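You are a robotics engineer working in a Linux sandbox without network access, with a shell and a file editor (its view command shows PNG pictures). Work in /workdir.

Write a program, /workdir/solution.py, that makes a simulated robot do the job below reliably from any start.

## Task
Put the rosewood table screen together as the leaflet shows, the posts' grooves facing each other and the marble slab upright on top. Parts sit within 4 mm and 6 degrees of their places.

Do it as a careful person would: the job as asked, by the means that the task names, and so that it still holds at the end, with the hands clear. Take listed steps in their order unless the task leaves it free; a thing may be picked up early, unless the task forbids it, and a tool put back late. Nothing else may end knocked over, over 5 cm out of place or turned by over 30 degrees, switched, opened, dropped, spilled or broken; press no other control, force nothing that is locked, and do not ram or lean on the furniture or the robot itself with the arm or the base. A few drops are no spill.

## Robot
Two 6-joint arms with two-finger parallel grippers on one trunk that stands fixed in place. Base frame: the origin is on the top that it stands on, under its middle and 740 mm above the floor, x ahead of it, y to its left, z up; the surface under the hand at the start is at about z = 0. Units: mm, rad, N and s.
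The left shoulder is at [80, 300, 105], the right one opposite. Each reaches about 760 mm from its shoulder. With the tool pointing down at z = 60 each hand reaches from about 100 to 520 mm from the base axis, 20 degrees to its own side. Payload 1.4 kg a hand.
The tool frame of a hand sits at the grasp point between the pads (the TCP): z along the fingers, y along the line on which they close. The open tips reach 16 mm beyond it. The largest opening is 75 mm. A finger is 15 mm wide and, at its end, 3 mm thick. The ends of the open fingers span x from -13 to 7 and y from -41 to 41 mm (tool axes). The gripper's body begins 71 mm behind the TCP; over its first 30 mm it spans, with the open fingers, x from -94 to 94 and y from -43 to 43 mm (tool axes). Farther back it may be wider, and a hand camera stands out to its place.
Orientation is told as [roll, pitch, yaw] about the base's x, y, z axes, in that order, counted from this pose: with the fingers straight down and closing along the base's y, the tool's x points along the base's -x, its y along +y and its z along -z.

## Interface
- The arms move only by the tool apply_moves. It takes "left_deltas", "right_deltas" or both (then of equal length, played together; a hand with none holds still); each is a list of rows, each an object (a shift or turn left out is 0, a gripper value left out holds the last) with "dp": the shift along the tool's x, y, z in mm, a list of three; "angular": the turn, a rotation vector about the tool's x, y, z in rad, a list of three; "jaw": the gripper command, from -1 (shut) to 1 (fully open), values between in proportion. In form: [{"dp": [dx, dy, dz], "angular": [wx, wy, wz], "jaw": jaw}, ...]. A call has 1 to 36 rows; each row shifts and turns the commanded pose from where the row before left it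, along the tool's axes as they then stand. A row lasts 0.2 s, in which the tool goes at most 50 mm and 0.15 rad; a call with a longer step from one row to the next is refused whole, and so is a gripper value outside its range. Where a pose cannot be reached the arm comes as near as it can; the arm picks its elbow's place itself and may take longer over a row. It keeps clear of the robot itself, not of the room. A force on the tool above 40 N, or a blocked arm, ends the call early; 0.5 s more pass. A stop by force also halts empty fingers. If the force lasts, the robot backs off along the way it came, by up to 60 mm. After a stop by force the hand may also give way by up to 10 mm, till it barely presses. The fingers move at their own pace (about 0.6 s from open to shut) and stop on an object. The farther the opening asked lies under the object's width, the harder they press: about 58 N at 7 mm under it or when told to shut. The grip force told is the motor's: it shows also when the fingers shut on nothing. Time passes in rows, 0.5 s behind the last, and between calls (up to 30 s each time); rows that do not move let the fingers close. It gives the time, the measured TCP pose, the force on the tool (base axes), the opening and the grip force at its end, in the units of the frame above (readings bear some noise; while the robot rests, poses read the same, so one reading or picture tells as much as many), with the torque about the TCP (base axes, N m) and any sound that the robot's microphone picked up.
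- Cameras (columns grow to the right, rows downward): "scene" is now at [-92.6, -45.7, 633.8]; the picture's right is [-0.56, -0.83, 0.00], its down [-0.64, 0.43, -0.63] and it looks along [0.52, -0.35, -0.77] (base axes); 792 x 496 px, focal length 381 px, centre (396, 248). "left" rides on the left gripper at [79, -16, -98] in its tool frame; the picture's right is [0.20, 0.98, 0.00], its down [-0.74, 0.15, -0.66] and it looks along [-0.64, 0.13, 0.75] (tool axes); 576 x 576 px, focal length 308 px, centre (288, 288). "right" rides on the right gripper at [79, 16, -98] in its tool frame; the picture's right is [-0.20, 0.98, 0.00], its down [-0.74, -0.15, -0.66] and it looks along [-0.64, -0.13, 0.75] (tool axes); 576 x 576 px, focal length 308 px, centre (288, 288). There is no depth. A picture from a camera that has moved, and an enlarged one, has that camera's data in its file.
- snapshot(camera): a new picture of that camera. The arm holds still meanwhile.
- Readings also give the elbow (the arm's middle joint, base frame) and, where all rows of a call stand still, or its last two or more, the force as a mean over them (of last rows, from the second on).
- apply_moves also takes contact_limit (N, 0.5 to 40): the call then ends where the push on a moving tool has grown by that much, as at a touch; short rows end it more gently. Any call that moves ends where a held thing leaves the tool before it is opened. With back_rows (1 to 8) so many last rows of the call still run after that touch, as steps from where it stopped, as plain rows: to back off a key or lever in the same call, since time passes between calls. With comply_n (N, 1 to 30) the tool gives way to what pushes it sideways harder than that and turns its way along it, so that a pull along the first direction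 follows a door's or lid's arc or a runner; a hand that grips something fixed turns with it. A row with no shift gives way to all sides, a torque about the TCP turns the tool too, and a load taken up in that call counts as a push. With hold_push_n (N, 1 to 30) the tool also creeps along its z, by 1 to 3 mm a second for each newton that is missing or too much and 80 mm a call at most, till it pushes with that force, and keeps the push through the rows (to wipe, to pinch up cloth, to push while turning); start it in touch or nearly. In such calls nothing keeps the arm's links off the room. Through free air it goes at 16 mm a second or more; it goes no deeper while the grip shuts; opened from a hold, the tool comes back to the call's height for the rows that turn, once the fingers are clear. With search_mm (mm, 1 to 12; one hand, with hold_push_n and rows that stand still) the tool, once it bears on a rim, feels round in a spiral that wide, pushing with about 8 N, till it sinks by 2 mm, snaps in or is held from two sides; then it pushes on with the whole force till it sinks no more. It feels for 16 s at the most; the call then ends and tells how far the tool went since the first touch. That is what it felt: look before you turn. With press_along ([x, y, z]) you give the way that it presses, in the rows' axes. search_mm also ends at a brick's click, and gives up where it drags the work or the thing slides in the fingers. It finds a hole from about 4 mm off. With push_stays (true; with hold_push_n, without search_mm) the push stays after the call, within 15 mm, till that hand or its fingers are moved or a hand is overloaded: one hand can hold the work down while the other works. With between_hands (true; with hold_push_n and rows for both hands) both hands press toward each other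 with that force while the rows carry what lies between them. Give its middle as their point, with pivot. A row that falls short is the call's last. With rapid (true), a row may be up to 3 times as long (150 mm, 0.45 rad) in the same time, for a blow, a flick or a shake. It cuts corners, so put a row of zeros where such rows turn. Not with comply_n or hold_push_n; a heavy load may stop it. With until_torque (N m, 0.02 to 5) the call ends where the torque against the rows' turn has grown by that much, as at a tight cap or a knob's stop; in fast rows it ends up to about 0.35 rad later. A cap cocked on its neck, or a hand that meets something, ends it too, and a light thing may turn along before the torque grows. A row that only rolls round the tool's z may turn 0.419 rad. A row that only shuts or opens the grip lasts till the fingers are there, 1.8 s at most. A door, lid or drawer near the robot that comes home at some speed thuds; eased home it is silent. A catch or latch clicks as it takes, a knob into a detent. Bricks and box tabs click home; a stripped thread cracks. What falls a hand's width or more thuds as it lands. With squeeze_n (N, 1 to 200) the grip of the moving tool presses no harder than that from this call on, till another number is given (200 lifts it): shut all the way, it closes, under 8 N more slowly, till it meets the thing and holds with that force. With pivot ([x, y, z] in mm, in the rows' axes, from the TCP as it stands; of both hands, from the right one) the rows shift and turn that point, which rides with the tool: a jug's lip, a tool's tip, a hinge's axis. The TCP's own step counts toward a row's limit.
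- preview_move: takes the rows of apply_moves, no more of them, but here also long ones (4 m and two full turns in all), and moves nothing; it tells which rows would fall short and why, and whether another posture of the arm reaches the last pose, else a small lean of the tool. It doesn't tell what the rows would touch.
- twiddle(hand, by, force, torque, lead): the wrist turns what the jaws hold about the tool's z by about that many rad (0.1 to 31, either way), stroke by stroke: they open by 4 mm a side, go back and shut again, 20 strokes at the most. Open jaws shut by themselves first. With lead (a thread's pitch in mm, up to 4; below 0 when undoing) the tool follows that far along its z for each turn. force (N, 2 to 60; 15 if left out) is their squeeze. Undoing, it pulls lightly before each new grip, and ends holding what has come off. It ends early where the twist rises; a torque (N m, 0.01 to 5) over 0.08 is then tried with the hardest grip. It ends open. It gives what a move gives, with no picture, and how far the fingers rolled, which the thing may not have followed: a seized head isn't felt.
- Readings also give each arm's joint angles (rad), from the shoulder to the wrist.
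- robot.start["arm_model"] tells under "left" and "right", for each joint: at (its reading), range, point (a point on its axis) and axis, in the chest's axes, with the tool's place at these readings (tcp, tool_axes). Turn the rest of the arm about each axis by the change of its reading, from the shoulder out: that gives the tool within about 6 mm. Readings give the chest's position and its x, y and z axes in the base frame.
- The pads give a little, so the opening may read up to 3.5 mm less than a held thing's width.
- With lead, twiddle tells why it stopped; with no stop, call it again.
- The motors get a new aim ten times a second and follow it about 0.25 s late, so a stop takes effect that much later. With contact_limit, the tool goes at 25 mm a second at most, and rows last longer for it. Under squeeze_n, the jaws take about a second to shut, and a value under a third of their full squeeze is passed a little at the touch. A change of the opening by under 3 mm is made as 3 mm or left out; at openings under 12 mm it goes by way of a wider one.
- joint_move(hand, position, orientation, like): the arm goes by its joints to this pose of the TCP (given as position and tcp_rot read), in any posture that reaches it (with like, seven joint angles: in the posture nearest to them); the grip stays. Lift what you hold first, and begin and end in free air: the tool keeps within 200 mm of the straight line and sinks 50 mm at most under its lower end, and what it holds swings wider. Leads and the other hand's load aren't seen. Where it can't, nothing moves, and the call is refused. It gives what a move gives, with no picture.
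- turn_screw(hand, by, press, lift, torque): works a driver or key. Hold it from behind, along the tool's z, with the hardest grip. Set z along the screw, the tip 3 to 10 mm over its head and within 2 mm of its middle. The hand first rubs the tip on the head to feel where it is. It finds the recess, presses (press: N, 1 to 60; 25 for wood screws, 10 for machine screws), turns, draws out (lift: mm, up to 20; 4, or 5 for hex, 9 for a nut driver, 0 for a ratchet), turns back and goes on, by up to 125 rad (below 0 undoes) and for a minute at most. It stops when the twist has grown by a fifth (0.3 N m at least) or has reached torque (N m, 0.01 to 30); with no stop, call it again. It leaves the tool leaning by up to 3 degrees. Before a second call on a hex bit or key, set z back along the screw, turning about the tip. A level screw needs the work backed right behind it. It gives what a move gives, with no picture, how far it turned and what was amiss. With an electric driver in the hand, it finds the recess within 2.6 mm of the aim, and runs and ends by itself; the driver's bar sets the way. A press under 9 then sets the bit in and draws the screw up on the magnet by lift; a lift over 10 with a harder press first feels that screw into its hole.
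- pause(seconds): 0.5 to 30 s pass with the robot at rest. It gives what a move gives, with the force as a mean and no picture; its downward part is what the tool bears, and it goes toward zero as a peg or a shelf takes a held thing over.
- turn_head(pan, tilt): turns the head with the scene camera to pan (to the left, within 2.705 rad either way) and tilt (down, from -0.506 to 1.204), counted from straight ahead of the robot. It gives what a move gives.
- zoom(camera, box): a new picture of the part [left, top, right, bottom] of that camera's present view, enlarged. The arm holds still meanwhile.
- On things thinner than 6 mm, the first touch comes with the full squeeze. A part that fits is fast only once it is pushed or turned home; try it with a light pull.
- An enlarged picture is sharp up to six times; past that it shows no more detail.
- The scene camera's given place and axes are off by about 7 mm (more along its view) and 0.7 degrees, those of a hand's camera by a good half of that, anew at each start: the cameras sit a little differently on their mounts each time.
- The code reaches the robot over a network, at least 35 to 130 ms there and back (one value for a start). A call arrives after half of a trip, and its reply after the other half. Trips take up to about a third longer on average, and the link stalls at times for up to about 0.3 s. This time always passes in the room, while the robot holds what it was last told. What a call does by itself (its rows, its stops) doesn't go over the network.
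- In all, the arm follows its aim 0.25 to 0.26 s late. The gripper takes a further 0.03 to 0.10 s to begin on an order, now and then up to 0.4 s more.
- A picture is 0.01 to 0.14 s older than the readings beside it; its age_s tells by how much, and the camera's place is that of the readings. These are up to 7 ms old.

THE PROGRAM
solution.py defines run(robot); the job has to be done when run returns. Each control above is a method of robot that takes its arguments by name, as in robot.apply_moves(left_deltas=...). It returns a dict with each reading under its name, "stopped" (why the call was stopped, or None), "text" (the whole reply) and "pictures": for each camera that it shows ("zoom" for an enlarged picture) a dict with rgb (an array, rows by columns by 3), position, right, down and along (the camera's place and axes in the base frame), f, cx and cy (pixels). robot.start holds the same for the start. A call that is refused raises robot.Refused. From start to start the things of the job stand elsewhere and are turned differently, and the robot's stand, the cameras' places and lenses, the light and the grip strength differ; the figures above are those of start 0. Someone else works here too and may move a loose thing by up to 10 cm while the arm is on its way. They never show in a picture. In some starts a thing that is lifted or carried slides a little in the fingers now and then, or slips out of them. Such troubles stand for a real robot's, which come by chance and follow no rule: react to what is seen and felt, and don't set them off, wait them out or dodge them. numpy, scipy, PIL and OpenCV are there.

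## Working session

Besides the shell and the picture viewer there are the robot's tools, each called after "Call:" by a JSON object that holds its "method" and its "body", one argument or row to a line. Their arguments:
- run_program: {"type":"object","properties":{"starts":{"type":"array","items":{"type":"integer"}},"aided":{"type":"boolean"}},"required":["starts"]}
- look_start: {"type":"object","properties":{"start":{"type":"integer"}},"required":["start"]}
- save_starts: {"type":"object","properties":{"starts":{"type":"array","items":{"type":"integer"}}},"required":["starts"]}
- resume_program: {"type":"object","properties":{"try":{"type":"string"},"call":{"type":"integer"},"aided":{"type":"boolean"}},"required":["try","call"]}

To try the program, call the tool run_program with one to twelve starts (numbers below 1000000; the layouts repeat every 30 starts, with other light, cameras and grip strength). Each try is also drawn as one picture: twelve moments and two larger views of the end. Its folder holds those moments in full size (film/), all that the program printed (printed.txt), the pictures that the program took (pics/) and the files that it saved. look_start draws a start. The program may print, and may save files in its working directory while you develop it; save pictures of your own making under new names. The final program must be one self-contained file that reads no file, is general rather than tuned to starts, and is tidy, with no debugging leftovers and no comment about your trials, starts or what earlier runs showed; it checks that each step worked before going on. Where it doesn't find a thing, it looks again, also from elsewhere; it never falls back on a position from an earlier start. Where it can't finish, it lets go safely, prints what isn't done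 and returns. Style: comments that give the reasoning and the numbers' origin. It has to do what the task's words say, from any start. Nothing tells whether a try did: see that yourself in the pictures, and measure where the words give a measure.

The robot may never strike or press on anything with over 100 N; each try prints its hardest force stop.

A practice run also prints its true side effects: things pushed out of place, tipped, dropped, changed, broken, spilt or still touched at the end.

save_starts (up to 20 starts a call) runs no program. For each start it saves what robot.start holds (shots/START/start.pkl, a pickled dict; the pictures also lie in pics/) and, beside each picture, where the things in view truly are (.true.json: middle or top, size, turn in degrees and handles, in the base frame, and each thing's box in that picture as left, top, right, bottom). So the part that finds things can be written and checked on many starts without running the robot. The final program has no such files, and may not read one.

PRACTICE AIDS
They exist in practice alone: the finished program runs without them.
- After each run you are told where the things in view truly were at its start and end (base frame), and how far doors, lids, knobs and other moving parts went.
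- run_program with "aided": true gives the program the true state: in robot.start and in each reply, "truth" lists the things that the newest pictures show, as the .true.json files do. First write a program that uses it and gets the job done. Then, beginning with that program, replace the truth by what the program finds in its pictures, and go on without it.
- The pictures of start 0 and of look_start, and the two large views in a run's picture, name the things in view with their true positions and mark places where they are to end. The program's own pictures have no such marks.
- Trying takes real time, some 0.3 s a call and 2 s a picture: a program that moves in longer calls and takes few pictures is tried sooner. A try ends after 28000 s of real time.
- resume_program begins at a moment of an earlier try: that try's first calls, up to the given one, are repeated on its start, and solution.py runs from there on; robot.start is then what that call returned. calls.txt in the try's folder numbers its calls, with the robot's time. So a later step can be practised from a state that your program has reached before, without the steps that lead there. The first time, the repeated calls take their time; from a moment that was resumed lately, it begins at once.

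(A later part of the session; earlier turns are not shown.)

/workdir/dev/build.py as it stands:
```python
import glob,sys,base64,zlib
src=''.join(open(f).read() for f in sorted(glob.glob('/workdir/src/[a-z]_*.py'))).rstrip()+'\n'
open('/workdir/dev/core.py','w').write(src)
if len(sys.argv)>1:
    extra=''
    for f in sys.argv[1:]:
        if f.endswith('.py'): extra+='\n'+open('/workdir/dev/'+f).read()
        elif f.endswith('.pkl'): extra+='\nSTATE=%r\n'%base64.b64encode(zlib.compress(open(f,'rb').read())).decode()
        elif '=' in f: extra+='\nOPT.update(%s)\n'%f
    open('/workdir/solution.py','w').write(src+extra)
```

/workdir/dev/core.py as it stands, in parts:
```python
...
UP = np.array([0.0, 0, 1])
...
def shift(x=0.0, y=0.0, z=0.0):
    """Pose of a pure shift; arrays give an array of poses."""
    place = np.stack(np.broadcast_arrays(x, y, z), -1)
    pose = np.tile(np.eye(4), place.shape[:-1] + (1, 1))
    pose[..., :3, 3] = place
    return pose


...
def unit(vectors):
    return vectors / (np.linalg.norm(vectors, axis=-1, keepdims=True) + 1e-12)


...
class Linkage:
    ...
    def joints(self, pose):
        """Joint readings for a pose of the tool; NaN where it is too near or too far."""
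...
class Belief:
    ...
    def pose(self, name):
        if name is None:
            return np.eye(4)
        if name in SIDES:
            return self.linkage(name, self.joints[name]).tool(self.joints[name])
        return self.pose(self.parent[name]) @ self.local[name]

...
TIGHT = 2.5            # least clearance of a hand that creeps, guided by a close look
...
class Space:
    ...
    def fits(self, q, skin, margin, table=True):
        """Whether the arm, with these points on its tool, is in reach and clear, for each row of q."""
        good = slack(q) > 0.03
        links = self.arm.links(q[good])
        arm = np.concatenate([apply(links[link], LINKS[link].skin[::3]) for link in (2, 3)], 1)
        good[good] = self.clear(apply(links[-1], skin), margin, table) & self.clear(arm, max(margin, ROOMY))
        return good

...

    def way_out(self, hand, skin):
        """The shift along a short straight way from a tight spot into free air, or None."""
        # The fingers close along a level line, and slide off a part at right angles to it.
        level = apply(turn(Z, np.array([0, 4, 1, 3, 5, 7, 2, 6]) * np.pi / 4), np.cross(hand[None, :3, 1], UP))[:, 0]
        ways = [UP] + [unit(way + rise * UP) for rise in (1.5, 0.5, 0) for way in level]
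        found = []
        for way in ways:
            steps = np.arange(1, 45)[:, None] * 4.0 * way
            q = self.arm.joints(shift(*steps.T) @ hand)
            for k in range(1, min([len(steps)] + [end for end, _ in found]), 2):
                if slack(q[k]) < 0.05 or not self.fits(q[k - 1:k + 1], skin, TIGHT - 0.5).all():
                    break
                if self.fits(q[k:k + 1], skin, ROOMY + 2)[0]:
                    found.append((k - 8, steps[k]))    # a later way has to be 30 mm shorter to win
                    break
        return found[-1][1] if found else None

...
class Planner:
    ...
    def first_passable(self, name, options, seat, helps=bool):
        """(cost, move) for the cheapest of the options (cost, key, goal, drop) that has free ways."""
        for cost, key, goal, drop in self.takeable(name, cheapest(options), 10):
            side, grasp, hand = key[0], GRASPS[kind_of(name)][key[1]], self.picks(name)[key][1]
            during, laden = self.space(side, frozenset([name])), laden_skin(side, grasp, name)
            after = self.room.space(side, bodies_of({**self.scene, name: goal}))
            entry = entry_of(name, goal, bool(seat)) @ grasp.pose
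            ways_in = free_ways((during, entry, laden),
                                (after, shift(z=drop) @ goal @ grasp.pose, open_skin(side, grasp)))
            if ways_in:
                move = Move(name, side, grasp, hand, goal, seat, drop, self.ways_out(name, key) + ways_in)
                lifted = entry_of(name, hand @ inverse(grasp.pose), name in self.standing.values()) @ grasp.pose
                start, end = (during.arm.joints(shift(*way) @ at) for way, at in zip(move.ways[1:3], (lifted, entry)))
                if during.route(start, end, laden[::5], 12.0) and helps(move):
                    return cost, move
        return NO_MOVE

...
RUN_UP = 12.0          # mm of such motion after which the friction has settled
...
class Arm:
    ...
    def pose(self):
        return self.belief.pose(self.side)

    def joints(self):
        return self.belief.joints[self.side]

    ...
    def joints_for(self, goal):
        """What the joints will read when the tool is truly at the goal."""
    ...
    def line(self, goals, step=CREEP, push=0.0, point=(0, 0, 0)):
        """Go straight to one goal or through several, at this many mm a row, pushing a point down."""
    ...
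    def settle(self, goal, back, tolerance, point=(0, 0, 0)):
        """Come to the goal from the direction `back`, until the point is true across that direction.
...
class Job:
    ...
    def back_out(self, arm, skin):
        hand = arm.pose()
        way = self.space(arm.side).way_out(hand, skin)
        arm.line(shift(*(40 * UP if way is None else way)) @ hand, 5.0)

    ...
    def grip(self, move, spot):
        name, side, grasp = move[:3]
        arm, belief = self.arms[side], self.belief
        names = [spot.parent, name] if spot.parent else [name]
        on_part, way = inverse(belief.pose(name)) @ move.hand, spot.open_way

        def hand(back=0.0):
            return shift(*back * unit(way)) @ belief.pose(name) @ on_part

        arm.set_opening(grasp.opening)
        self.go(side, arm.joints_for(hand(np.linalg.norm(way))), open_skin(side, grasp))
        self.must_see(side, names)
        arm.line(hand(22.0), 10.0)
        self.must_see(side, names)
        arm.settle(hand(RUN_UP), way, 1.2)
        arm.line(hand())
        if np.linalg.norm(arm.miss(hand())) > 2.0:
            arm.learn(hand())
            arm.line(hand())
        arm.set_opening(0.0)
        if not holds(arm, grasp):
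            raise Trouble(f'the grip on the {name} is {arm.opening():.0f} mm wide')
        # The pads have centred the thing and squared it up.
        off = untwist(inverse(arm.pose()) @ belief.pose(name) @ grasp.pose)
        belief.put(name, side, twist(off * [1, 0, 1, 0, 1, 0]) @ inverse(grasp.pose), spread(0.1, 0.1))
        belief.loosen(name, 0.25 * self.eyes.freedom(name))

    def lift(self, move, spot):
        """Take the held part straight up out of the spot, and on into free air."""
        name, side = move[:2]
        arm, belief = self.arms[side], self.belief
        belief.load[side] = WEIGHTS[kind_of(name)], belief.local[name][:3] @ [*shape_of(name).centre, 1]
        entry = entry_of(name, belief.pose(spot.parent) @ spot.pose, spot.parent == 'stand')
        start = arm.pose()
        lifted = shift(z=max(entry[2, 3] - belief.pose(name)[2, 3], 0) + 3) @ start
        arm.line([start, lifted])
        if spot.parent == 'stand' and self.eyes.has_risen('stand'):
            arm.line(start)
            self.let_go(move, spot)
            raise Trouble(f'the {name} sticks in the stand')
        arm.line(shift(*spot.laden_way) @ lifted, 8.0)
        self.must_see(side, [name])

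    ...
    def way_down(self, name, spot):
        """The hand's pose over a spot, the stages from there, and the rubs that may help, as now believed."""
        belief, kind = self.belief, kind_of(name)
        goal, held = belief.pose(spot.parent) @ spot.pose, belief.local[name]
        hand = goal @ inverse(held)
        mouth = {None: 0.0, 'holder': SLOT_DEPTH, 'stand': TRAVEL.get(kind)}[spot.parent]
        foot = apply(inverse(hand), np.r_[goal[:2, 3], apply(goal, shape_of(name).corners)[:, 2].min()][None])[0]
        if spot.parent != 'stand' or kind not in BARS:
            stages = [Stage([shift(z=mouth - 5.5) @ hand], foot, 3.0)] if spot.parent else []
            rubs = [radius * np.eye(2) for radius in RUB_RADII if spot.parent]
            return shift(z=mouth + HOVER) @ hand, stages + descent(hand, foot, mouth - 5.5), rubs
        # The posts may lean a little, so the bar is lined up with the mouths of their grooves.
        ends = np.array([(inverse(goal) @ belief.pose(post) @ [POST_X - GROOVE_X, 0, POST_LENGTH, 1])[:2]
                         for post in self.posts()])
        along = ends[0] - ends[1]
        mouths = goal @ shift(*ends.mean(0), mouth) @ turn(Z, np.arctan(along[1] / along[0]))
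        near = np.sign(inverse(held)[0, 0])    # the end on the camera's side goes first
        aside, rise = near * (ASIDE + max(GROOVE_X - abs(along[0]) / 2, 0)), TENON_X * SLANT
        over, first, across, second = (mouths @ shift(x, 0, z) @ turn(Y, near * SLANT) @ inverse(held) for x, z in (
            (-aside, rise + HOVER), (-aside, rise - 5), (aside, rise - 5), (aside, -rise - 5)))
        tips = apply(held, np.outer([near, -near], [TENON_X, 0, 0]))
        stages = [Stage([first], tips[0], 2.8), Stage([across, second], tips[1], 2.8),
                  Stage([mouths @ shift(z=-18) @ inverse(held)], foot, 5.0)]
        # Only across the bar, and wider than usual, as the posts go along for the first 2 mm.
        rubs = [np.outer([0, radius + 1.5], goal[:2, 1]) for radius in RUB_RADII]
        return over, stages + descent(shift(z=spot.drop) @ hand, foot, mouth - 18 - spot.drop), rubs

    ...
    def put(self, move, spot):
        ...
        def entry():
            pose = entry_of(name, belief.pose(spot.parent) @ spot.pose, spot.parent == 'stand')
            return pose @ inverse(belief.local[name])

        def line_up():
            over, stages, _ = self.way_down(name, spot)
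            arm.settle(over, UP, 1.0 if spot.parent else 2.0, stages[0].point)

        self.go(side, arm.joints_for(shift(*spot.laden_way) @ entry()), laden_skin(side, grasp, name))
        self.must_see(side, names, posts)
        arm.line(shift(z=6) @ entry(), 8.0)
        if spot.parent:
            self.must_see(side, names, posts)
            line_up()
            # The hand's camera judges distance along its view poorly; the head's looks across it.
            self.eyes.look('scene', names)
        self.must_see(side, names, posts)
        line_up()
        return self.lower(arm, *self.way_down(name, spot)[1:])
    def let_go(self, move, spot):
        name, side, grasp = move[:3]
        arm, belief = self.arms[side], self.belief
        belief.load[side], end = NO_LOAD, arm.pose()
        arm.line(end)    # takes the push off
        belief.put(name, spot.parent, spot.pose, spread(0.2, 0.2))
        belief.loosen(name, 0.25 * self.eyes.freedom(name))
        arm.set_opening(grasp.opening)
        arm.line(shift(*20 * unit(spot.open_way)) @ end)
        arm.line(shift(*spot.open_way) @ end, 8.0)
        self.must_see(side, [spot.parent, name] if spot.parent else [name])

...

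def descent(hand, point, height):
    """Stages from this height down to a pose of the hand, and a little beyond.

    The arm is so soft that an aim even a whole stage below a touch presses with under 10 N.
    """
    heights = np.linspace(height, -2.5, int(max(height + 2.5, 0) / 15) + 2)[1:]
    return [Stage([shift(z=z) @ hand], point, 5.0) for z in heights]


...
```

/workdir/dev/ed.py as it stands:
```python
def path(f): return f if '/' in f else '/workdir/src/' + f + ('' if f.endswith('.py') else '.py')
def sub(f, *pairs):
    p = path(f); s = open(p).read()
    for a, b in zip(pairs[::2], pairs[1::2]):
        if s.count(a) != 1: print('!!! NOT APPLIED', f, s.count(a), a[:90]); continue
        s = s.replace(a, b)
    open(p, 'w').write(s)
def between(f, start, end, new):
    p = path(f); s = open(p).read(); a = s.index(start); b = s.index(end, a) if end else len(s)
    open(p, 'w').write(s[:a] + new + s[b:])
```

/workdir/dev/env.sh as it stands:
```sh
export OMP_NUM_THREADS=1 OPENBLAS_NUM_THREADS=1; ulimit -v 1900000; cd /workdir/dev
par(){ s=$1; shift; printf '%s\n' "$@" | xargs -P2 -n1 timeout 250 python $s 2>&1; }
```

```bash
cd /workdir/dev; . ./env.sh; python - <<'EOF'
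from ed import *
sub('g_plan','''    def way_out(self, hand, skin):
        """The shift along a short straight way from a tight spot into free air, or None."""
''','''    def way_out(self, hand, skin):
        """Shifts to the corners of a way from a tight spot into free air, or None."""
        way = self.straight_way(hand, skin)
        if way is not None:
            return way[None]
        if self.fits(self.arm.joints(shift(z=[4]) @ hand), skin, TIGHT - 0.5)[0]:
            for rise in (40 * UP, 64 * UP):
                way = self.straight_way(shift(*rise) @ hand, skin)
                if way is not None:
                    return np.array([rise, rise + way])
        return None

    def straight_way(self, hand, skin):
        """The shift along a short straight way into free air, or None."""
''','during.arm.joints(shift(*way) @ at)','during.arm.joints(shift(*way[-1]) @ at)')
sub('j_job','''        arm.line(shift(*(40 * UP if way is None else way)) @ hand, 5.0)''','''        arm.line(shift(z=40) @ hand if way is None else along(way, hand), 5.0)''',
'''        def hand(back=0.0):
            return shift(*back * unit(way)) @ belief.pose(name) @ on_part
''','''        def hand(back=0.0):
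            return shift(*back * unit(way[0])) @ belief.pose(name) @ on_part
''','arm.joints_for(hand(np.linalg.norm(way))), open_skin','arm.joints_for(along(way, hand())[-1]), open_skin',
'arm.line(hand(22.0), 10.0)','arm.line([*along(way, hand())[-2::-1], hand(22.0)], 10.0)',
'arm.settle(hand(RUN_UP), way, 1.2)','arm.settle(hand(RUN_UP), way[0], 1.2)',
'arm.line(shift(*spot.laden_way) @ lifted, 8.0)','arm.line(along(spot.laden_way, lifted), 8.0)',
'arm.joints_for(shift(*spot.laden_way) @ entry())','arm.joints_for(along(spot.laden_way, entry())[-1])',
'arm.line(shift(z=6) @ entry(), 8.0)','arm.line([*along(spot.laden_way, entry())[-2::-1], shift(z=6) @ entry()], 8.0)',
'''        arm.line(shift(*20 * unit(spot.open_way)) @ end)
        arm.line(shift(*spot.open_way) @ end, 8.0)''','''        arm.line(shift(*20 * unit(spot.open_way[0])) @ end)
        arm.line(along(spot.open_way, end), 8.0)''',
'''        along = ends[0] - ends[1]
''','''        span = ends[0] - ends[1]
''','np.arctan(along[1] / along[0])','np.arctan(span[1] / span[0])','abs(along[0]) / 2','abs(span[0]) / 2',
'''def descent(hand''','''def along(way, pose):
    """The pose moved to each corner of a way."""
    return shift(*way.T) @ pose


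def descent(hand''')
EOF
python build.py; (par t5.py 17 18 0 1 2 4 5 7 8 9 10 12 13 14 15 16 19 20 21 22 23 24 25 27 28 29 | cut -c1-260)
```

```text
18 19s 479MB 16 S:r>(300,-360,-45)t0 p2:rt63 p1:r>(374,-509,50)t0 p1:rt55 p1:rt48 b1:r>(220,-220,-15)t24 b1:rt55 b2:r>(310,-160,105)t12 b2:rt0 b3:r>(280,-190,-120)t30 b3:rt0 b4:r>(190,-220,-15)t30 b4:rt30 panel:rt22d8 rail:rt30 slab:rt58
17 28s 486MB 17 rail:r>(430,-520,15)t15 S:r>(340,-400,-60)t0 p1:rt63 p1:rt48 p2:rt63 p2:rt48 b1:rt55 b2:r>(190,-190,0)t24 b2:rt55 b3:r>(190,-190,120)t24 b3:rt0 S:r>(320,-420,-45)t44 b4:r>(310,-70,-60)t30 b4:rt0 panel:rt22d8 rail:rt15 slab:rt50
0 17s 518MB 13 S:r>(320,-300,-30)t0 p1:rt63 p2:rt63 p2:rt48 b1:rt55 b2:rt55 b3:r>(130,-70,150)t24 b3:rt0 b4:r>(130,-70,150)t24 b4:rt0 panel:rt22d8 rail:rt30 slab:rt58
1 18s 471MB 13 S:r>(320,-220,-15)t0 p2:rt55 p1:rt63 p1:rt48 b1:rt55 b2:rt55 b3:r>(130,-40,150)t24 b3:rt0 b4:r>(130,-40,150)t12 b4:rt0 panel:rt22d8 rail:rt30 slab:rt58
2 16s 440MB 13 S:r>(300,-180,180)t0 p2:rt55 p1:rt63 p1:rt48 b3:rt10 b4:rt10 b1:r>(130,-100,-45)t15 b1:rt10 b2:r>(130,-70,0)t15 b2:rt0 panel:rt22d8 rail:rt30 slab:rt58
4 19s 509MB 13 S:r>(320,-400,-165)t0 p1:rt63 p2:rt72 p2:rt48 b1:rt55 b2:rt55 b3:r>(220,-70,135)t42 b3:rt0 b4:r>(190,-10,-15)t42 b4:rt0 panel:rt22d8 rail:rt22 slab:rt58
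5 22s 496MB 12 S:r>(240,-100,-165)t0 p2:rt63 p2:rt48 p1:rt63 p1:rt48 b1:rt55 b2:rt55 b3:lt55 b4:lt55 panel:rt22d8 rail:rt30 slab:rt58
7 20s 476MB 13 S:r>(360,-240,-15)t0 p2:rt55 p1:rt63 p1:rt48 b1:rt55 b3:rt10 b2:r>(160,-130,-15)t24 b2:rt0 b4:r>(130,-100,-90)t15 b4:rt0 panel:rt22d8 rail:rt30 slab:rt58
8 18s 485MB 13 S:r>(300,-220,-15)t0 p1:rt63 p1:rt48 p2:r>(393,-382,64)t0 p2:rt55 p2:rt48 b1:rt55 b2:rt55 b3:lt55 b4:lt55 panel:rt22d8 rail:rt30 slab:rt58
9 16s 460MB 11 S:r>(320,-160,0)t0 p2:rt55 p1:rt63 p1:rt48 b1:rt30 b2:rt30 b3:lt55 b4:lt48 panel:rt22d8 rail:rt22 slab:rt58
10 21s 466MB 17 S:r>(240,-40,-90)t20 p2:rt63 p2:rt48 p1:rt72 p1:rt48 b1:l>(340,-10,15)t24 b1:rt55 b2:l>(340,-10,15)t24 b2:lt55 b3:l>(130,50,-60)t12 b3:rt0 b4:l>(400,200,-90)t12 b4:lt0 panel:lt22d4 rail:rt30 S:r>(240,-40,-105)t44 slab:rt50
12 17s 485MB 11 S:r>(200,-500,-90)t0 p1:rt63 p2:rt63 p2:rt48 b1:rt10 b2:rt10 b3:rt10 b4:rt10 panel:rt22d8 rail:rt30 slab:rt58
13 16s 462MB 11 S:r>(300,-240,-135)t0 p1:rt55 p2:rt63 p2:rt48 b1:rt10 b2:rt20 b3:rt10 b4:rt10 panel:rt22d8 rail:rt30 slab:rt58
14 27s 491MB 15 rail:r>(370,-250,-45)t0 S:r>(320,-140,0)t0 p2:rt55 p1:rt63 p1:rt48 b1:rt55 b2:r>(130,-10,90)t24 b2:rt55 b3:r>(130,-100,150)t24 b3:rt0 b4:r>(100,50,165)t34 b4:rt0 panel:rt22d8 rail:rt22 slab:rt58
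15 25s 457MB 16 rail:r>(340,-70,45)t0 S:r>(320,-160,0)t0 p1:rt55 p2:rt70 p2:rt48 b1:l>(190,-70,15)t24 b1:rt55 b2:r>(130,-100,30)t15 b2:rt55 b3:r>(190,-70,-15)t30 b3:rt0 b4:r>(100,-100,-45)t15 b4:rt0 panel:rt22d8 rail:rt22d4 slab:rt58
16 20s 507MB 11 S:r>(300,-200,165)t0 p2:rt63 p1:rt63 p1:rt48 b1:rt55 b2:rt55 b3:lt55 b4:lt55 panel:rt22d8 rail:rt30 slab:lt82
19 14s 485MB 12 S:r>(260,-420,0)t0 p2:rt63 p1:r>(137,-558,-171)t20 p1:rt55 p1:rt48 b1:rt30 b2:rt20 b3:rt10 b4:rt10 panel:rt22d8 rail:rt15 slab:rt58
20 18s 492MB 11 S:r>(320,-220,-15)t0 p2:rt55 p1:rt63 p1:rt48 b1:rt55 b2:rt55 b3:lt55 b4:rt10 panel:rt22d8 rail:rt30 slab:rt58
21 20s 472MB 14 S:r>(260,-160,180)t0 p2:rt55 p1:rt63 p1:rt48 b1:rt10 b2:rt20 b3:l>(130,20,-75)t24 b3:rt0 b4:l>(130,80,-15)t24 b4:rt0 panel:rt22d8 S:l>(240,-160,-165)t44 rail:rt30 slab:rt58
22 17s 485MB 13 S:r>(320,-440,180)t0 p1:rt63 p2:r>(327,-524,29)t0 p2:rt55 p2:rt48 b1:rt55 b2:rt55 b4:rt10 b3:r>(130,-40,150)t24 b3:rt0 panel:rt22d8 rail:rt30 slab:rt58
23 20s 496MB 12 S:r>(320,-200,-15)t0 p2:rt55 p1:rt72 p1:rt48 b1:rt30 b2:rt30 b3:lt55 b4:l>(220,50,-15)t42 b4:rt0 panel:rt22d8 rail:rt30 slab:rt58
24 18s 478MB 12 S:r>(280,-160,180)t0 p1:rt63 p2:rt63 p2:rt48 b1:rt55 b2:rt55 b3:lt55 b4:r>(190,20,-15)t42 b4:rt0 panel:rt22d8 rail:rt30 slab:rt58
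25 14s 449MB 11 S:r>(220,-100,15)t0 p1:rt63 p2:rt63 p2:rt48 b1:rt55 b2:rt55 b3:lt55 b4:lt55 panel:rt22d8 rail:rt30 slab:rt58
28 19s 486MB 13 S:r>(320,-220,-15)t0 p2:rt63 p2:rt48 p1:rt63 p1:rt48 b1:rt55 b3:rt20 b4:rt10 b2:r>(130,-40,150)t42 b2:rt0 panel:rt22d8 rail:rt30 slab:rt58
27 29s 494MB 14 S:r>(240,80,165)t20 p1:l>(200,237,-79)t20 p1:lt55 p2:l>(193,237,-87)t20 p2:lt55 p2:lt48 b1:lt55 b4:lt30 b3:lt20 b2:l>(220,20,30)t24 b2:rt55 panel:lt30d16 rail:lt30 slab:lt58
29 11s 466MB 11 p1:rt72 p2:r>(265,-462,32)t0 p2:rt55 p2:rt48 b1:rt55 b2:rt20 b4:rt10 b3:rt10 panel:rt22d8 rail:rt30 slab:rt58
```

```bash
cd /workdir; ls; ls runs | tail -20; wc -l src/*.py; cat dev/env.sh; cat dev/build.py; cat dev/dbg.py
```

```text
dev
pics
runs
shots
solution.py
src
start0
010_start20
011_start20
012_start20
013_start24
014_start13
014_start24
014_start5
015_start20
016_start20
017_start20
018_start20
019_start1
019_start4
019_start8
019_start9
020_start1
020_start20
020_start8
020_start9
021_start8
   224 src/a_geometry.py
   119 src/b_parts.py
   128 src/c_body.py
   175 src/d_belief.py
   285 src/e_vision.py
    82 src/f_grasps.py
   535 src/g_plan.py
   160 src/h_arm.py
   261 src/i_eyes.py
   416 src/j_job.py
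  2385 total
export OMP_NUM_THREADS=1 OPENBLAS_NUM_THREADS=1; ulimit -v 1900000; cd /workdir/dev
par(){ s=$1; shift; printf '%s\n' "$@" | xargs -P2 -n1 timeout 250 python $s 2>&1; }
import glob,sys,base64,zlib
src=''.join(open(f).read() for f in sorted(glob.glob('/workdir/src/[a-z]_*.py'))).rstrip()+'\n'
open('/workdir/dev/core.py','w').write(src)
if len(sys.argv)>1:
    extra=''
    for f in sys.argv[1:]:
        if f.endswith('.py'): extra+='\n'+open('/workdir/dev/'+f).read()
        elif f.endswith('.pkl'): extra+='\nSTATE=%r\n'%base64.b64encode(zlib.compress(open(f,'rb').read())).decode()
        elif '=' in f: extra+='\nOPT.update(%s)\n'%f
    open('/workdir/solution.py','w').write(src+extra)

# ======================= development appendix =======================
import pickle as _pk, time as _tm, traceback as _tb, base64 as _b64, zlib as _zl, sys as _sys
np.set_printoptions(precision=1, suppress=True, linewidth=220)
_LOG = open('log.txt', 'w'); _S = dict(calls=0, n=0, t0=_tm.time(), truth=None, t=0, pics=0)
OPT = dict(overlay=True, maxsteps=99)
def L(*a): print(f"[{_S['calls']}]", *a, file=_LOG, flush=True)
_print = print
def P(*a): _print(*a, flush=True); L('##', *a)
def print(*a, **k): _print(*a, **k) if k else P(f"c{_S['calls']}", *a)
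def tw(T): return untwist(T) * [1, 1, 1, 1 / DEG, 1 / DEG, 1 / DEG]
class _Robot:
    def __init__(s, r): s.r = r; s.start = r.start; s.Refused = r.Refused
    def __getattr__(s, n):
        f = getattr(s.r, n)
        def g(**k):
            _S['calls'] += 1; r = f(**k); _S['t'] = r.get('t', _S['t'])
            if n in ('zoom', 'snapshot'): _S['pics'] += 1
            if r.get('truth'): _S['truth'] = r['truth']
            if r.get('stopped'): L('## STOP', n, r['stopped'])
            _S['last'] = r if 'right_ft_force' in r else _S.get('last')
            for key in r:
                if 'sound' in key and r[key]: P('SOUND', r[key])
            return r
        return g
def _overlay(view, members, pose, others, text, size=400):
    edges, _ = visible_edges(view, members, pose, others)
    px = view.project(apply(pose, edges.points)); im = (255 * (view.rgb / 255) ** 0.7).astype(np.uint8)
    if len(px): lo = px.min(0) - 25; hi = px.max(0) + 25; c = (lo + hi) / 2; h = max(hi - lo) / 2
    else: c = view.size / 2; h = max(view.size) / 2
    s = size / (2 * h); M = np.array([[s, 0, size / 2 - s * c[0]], [0, s, size / 2 - s * c[1]]])
    im = cv2.warpAffine(im, M, (size, size), flags=cv2.INTER_CUBIC)
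    for p, w in zip(px, edges.weights):
        q = M @ [*p, 1]; cv2.circle(im, (int(round(q[0])), int(round(q[1]))), 0, (0, 255, 0) if w == 1 else (0, 255, 255), 1)
    cv2.putText(im, text, (3, 12), 0, 0.42, (255, 255, 0), 1)
    return im
_OV = []
def _wrap(cls, name):
    def deco(f):
        o = getattr(cls, name); setattr(cls, name, lambda s, *a, **k: f(o, s, *a, **k))
    return deco
@_wrap(Eyes, 'fit')
def _(o, s, view, name, *a, **k):
    f = o(s, view, name, *a, **k); _S.setdefault('fits', []).append((name, f, s.belief.relative(view.camera, name)[0], s.model(view, name))); return f
def _report(view, res):
    fits = _S.pop('fits', []); good = [x for x in fits if x[1]]
    if not good: return
    name, f, exp, (mem, oth) = max(good, key=lambda x: x[1].support - (0.06 if res != 'id' and x is not fits[0] else 0))
    txt = f"{len(_OV)} c{_S['calls']} {view.camera[0]} {name} {res} " + '/'.join(f'{x[1].support:.2f}' for x in good) + f' sh{f.shown:.2f}'
    L('  fit', txt, 'f', round(view.focal), tw(inverse(exp) @ f.pose))
    _OV.append(cv2.imencode('.jpg', _overlay(view, mem, f.pose, oth, txt)[..., ::-1], [1, 90])[1])
@_wrap(Eyes, 'recognise')
def _(o, s, view, name, *a, **k):
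    _S.pop('fits', None); r = o(s, view, name, *a, **k); _report(view, r); return r
@_wrap(Eyes, 'view')
def _(o, s, *a, **k):
    _S['view'] = o(s, *a, **k); return _S['view']
@_wrap(Eyes, 'identify')
def _(o, s, *a, **k):
    _S.pop('fits', None); r = o(s, *a, **k); _report(_S['view'], 'id'); return r
_OBS = []
@_wrap(Belief, 'observe')
def _(o, s, observer, name, measured, information):
    if observer: _OBS.append(dict(call=_S['calls'], observer=observer, name=name, measured=measured, information=information, parent=s.parent[name], local=s.local[name], cam=s.local[observer],
                     head=s.local.get('head'), joints=dict(s.joints), lag=dict(s.lag), load=dict(s.load)))
    return o(s, observer, name, measured, information)
@_wrap(Arm, 'learn')
def _(o, s, goal, *a):
    L('    learn miss', s.miss(goal), 'lead', s.lead * 1000); return o(s, goal, *a)
@_wrap(Job, 'rub')
def _(o, s, arm, hand, point, radius):
    m = arm.miss(hand, point); r = o(s, arm, hand, point, radius); L('## rub', np.abs(radius).max().round(1), m, '->', arm.miss(hand, point)); _S['seq'][-1] += '*'; return r
@_wrap(Arm, 'line')
def _(o, s, goals, *a, **k):
    r = o(s, goals, *a, **k); g = np.reshape(goals, (-1, 4, 4))[-1]
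    L('   line to', g[:3, 3], 'miss', s.miss(g), 'F', np.array(_S['last'][s.side + '_ft_force']), 'w', round(s.opening(), 1)); return r
@_wrap(Arm, 'settle')
def _(o, s, goal, back, tol, point=(0, 0, 0)):
    r = o(s, goal, back, tol, point); L('   settled', s.miss(goal, point), 'rot', tw(inverse(s.pose()) @ goal)[3:], 'F', np.array(_S['last'][s.side + '_ft_force'])); return r
@_wrap(Arm, 'swing')
def _(o, s, q):
    r = o(s, q); q = q[-1]; L('   swing', s.side, q.round(2).tolist(), 'err mrad', (q - s.joints()) * 1000); return r
@_wrap(Arm, 'set_opening')
def _(o, s, w):
    r = o(s, w); L('   jaw', w, '->', s.opening()); return r
def _desc(m):
    h = m.goal @ m.grasp.pose
    return f"{m.name}:{m.side[0]} -> {m.seat or (m.goal[:2, 3].round().tolist(), round(np.degrees(np.arctan2(m.goal[1, 0], m.goal[0, 0]))))} tilt {np.degrees(np.arccos(min(1,-h[2, 2]))):.0f} drop {m.drop}"
@_wrap(Planner, 'next_move')
def _(o, s, *a, **k):
    t = _tm.time(); m = o(s, *a, **k)
    L(f"## c{_S['calls']} {_tm.time() - _S['t0']:.0f}s plan({_tm.time() - t:.0f}s)", m and _desc(m)); m and L('ways', m.ways); _S.setdefault('seq', []).append(m and m.name[0] + m.name[-1] + m.side[0] + ('' if m.seat else '>')); return m
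@_wrap(Job, 'take_stock')
def _(o, s):
    if s.troubles > OPT.get('maxtroubles', 4): raise SystemError('max troubles')
    L('## take stock'); return o(s)
@_wrap(Job, 'way_down')
def _(o, s, name, spot):
    r = o(s, name, spot)
    if spot.parent == 'stand' and kind_of(name) in BARS: L('   tops', *[(s.belief.local[p] @ [4, 0, 125, 1])[:2] for p in s.posts()])
    return r
@_wrap(Eyes, 'has_risen')
def _(o, s, name):
    _S.pop('fits', None); r = o(s, name); _report(_S['view'], f'risen{r}'); return r
@_wrap(Job, 'step')
def _(o, s):
    _S['n'] += 1
    if _S['n'] > OPT['maxsteps'] or s.troubles > OPT.get('maxtroubles', 4): raise SystemError('max steps')
    _save(s, f"state_{_S['calls']}.pkl")
    for n, T in s.belief.scene().items(): L('  at', n, (T @ [*shape_of(n).centre, 1])[:3], 'rel', tw(s.belief.local[n]))
    return o(s)
class _Pk(_pk.Pickler):
    def persistent_id(s, o):
        if isinstance(o, _Robot): return 'robot'
        if isinstance(o, np.ndarray) and o.ndim == 3 and o.size > 300000: return 'img'
        if isinstance(o, type) and o.__name__ in globals() and globals()[o.__name__] is o and o.__module__ == Job.__module__: return 'cls' + o.__name__
def _dump(o):
    if isinstance(o, _Robot): return ('@robot',)
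    if isinstance(o, Belief) and _S.get('inb'): return ('@belief',)
    if type(o).__name__ in ('Job', 'Belief', 'Arm', 'Eyes', 'View', 'Room'):
        return ('@obj', type(o).__name__, {k: _dump(v) for k, v in vars(o).items() if k not in ('rgb', 'channels', 'robot', 'belief', 'arms', 'nominal')})
    if isinstance(o, dict): return {k: _dump(v) if k != 'failed' else [] for k, v in o.items()}
    return o
def _load(o):
    if isinstance(o, tuple) and o and isinstance(o[0], str) and o[0] == '@obj':
        x = object.__new__(globals()[o[1]]); x.__dict__.update({k: _load(v) for k, v in o[2].items()}); return x
    if isinstance(o, dict): return {k: _load(v) for k, v in o.items()}
    return o
def _save(job, path):
    _pk.dump(dict(job=_dump(job), belief=_dump(job.belief), arms=_dump(job.arms), calls=_S['calls']), open(path, 'wb'))
def _restore(d, robot, job=None):
    d = _load(d); j = d['job']
    if job is not None: job.__dict__.update(vars(j)); j = job
    j.belief = d['belief']; j.arms = d['arms']; _S['calls'] = d['calls']
    for x in (j.eyes, *j.arms.values()): x.robot = robot; x.belief = j.belief
    j.eyes.arms = j.arms; j.robot = robot; j.room.belief = j.belief
    for k, a in j.arms.items():
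        a.nominal = NOMINAL[k]
        if not hasattr(a, 'goal'): a.goal = a.nominal.joints(a.aim); a.heading = np.zeros(6); a.lead = np.zeros(6)
        if np.isscalar(j.belief.load[k]): j.belief.load[k] = NO_LOAD
    return j
STATE = None
_run = run
def run(robot):
    R = _Robot(robot)
    globals().update({k: v for k, v in OPT.items() if k.isupper()})
    if STATE:
        d = _pk.loads(_zl.decompress(_b64.b64decode(STATE)))
        Job.__init__ = lambda s, r: _restore(d, r, s) and None
        Job.wake = lambda s: None
        if not OPT.get('stock'):
            _w, _t = Job.withdraw, Job.take_stock
            def _once(s): Job.withdraw, Job.take_stock = _w, _t
            Job.withdraw = lambda s: None; Job.take_stock = _once
    try: _run(R)
    except Exception as e: P('EXC', repr(e)); L(_tb.format_exc()); isinstance(e, (Trouble, SystemError)) or print(''.join(_tb.format_tb(e.__traceback__)[-2:])[-400:])
    _pk.dump(_OV, open('ov.pkl', 'wb')); _pk.dump(_OBS, open('obs.pkl', 'wb'))
    P(*_S.get('seq', [])); P(f"end calls {_S['calls']} pics {_S['pics']} real {_tm.time() - _S['t0']:.0f}s sim {_S['t']:.0f}s")
```

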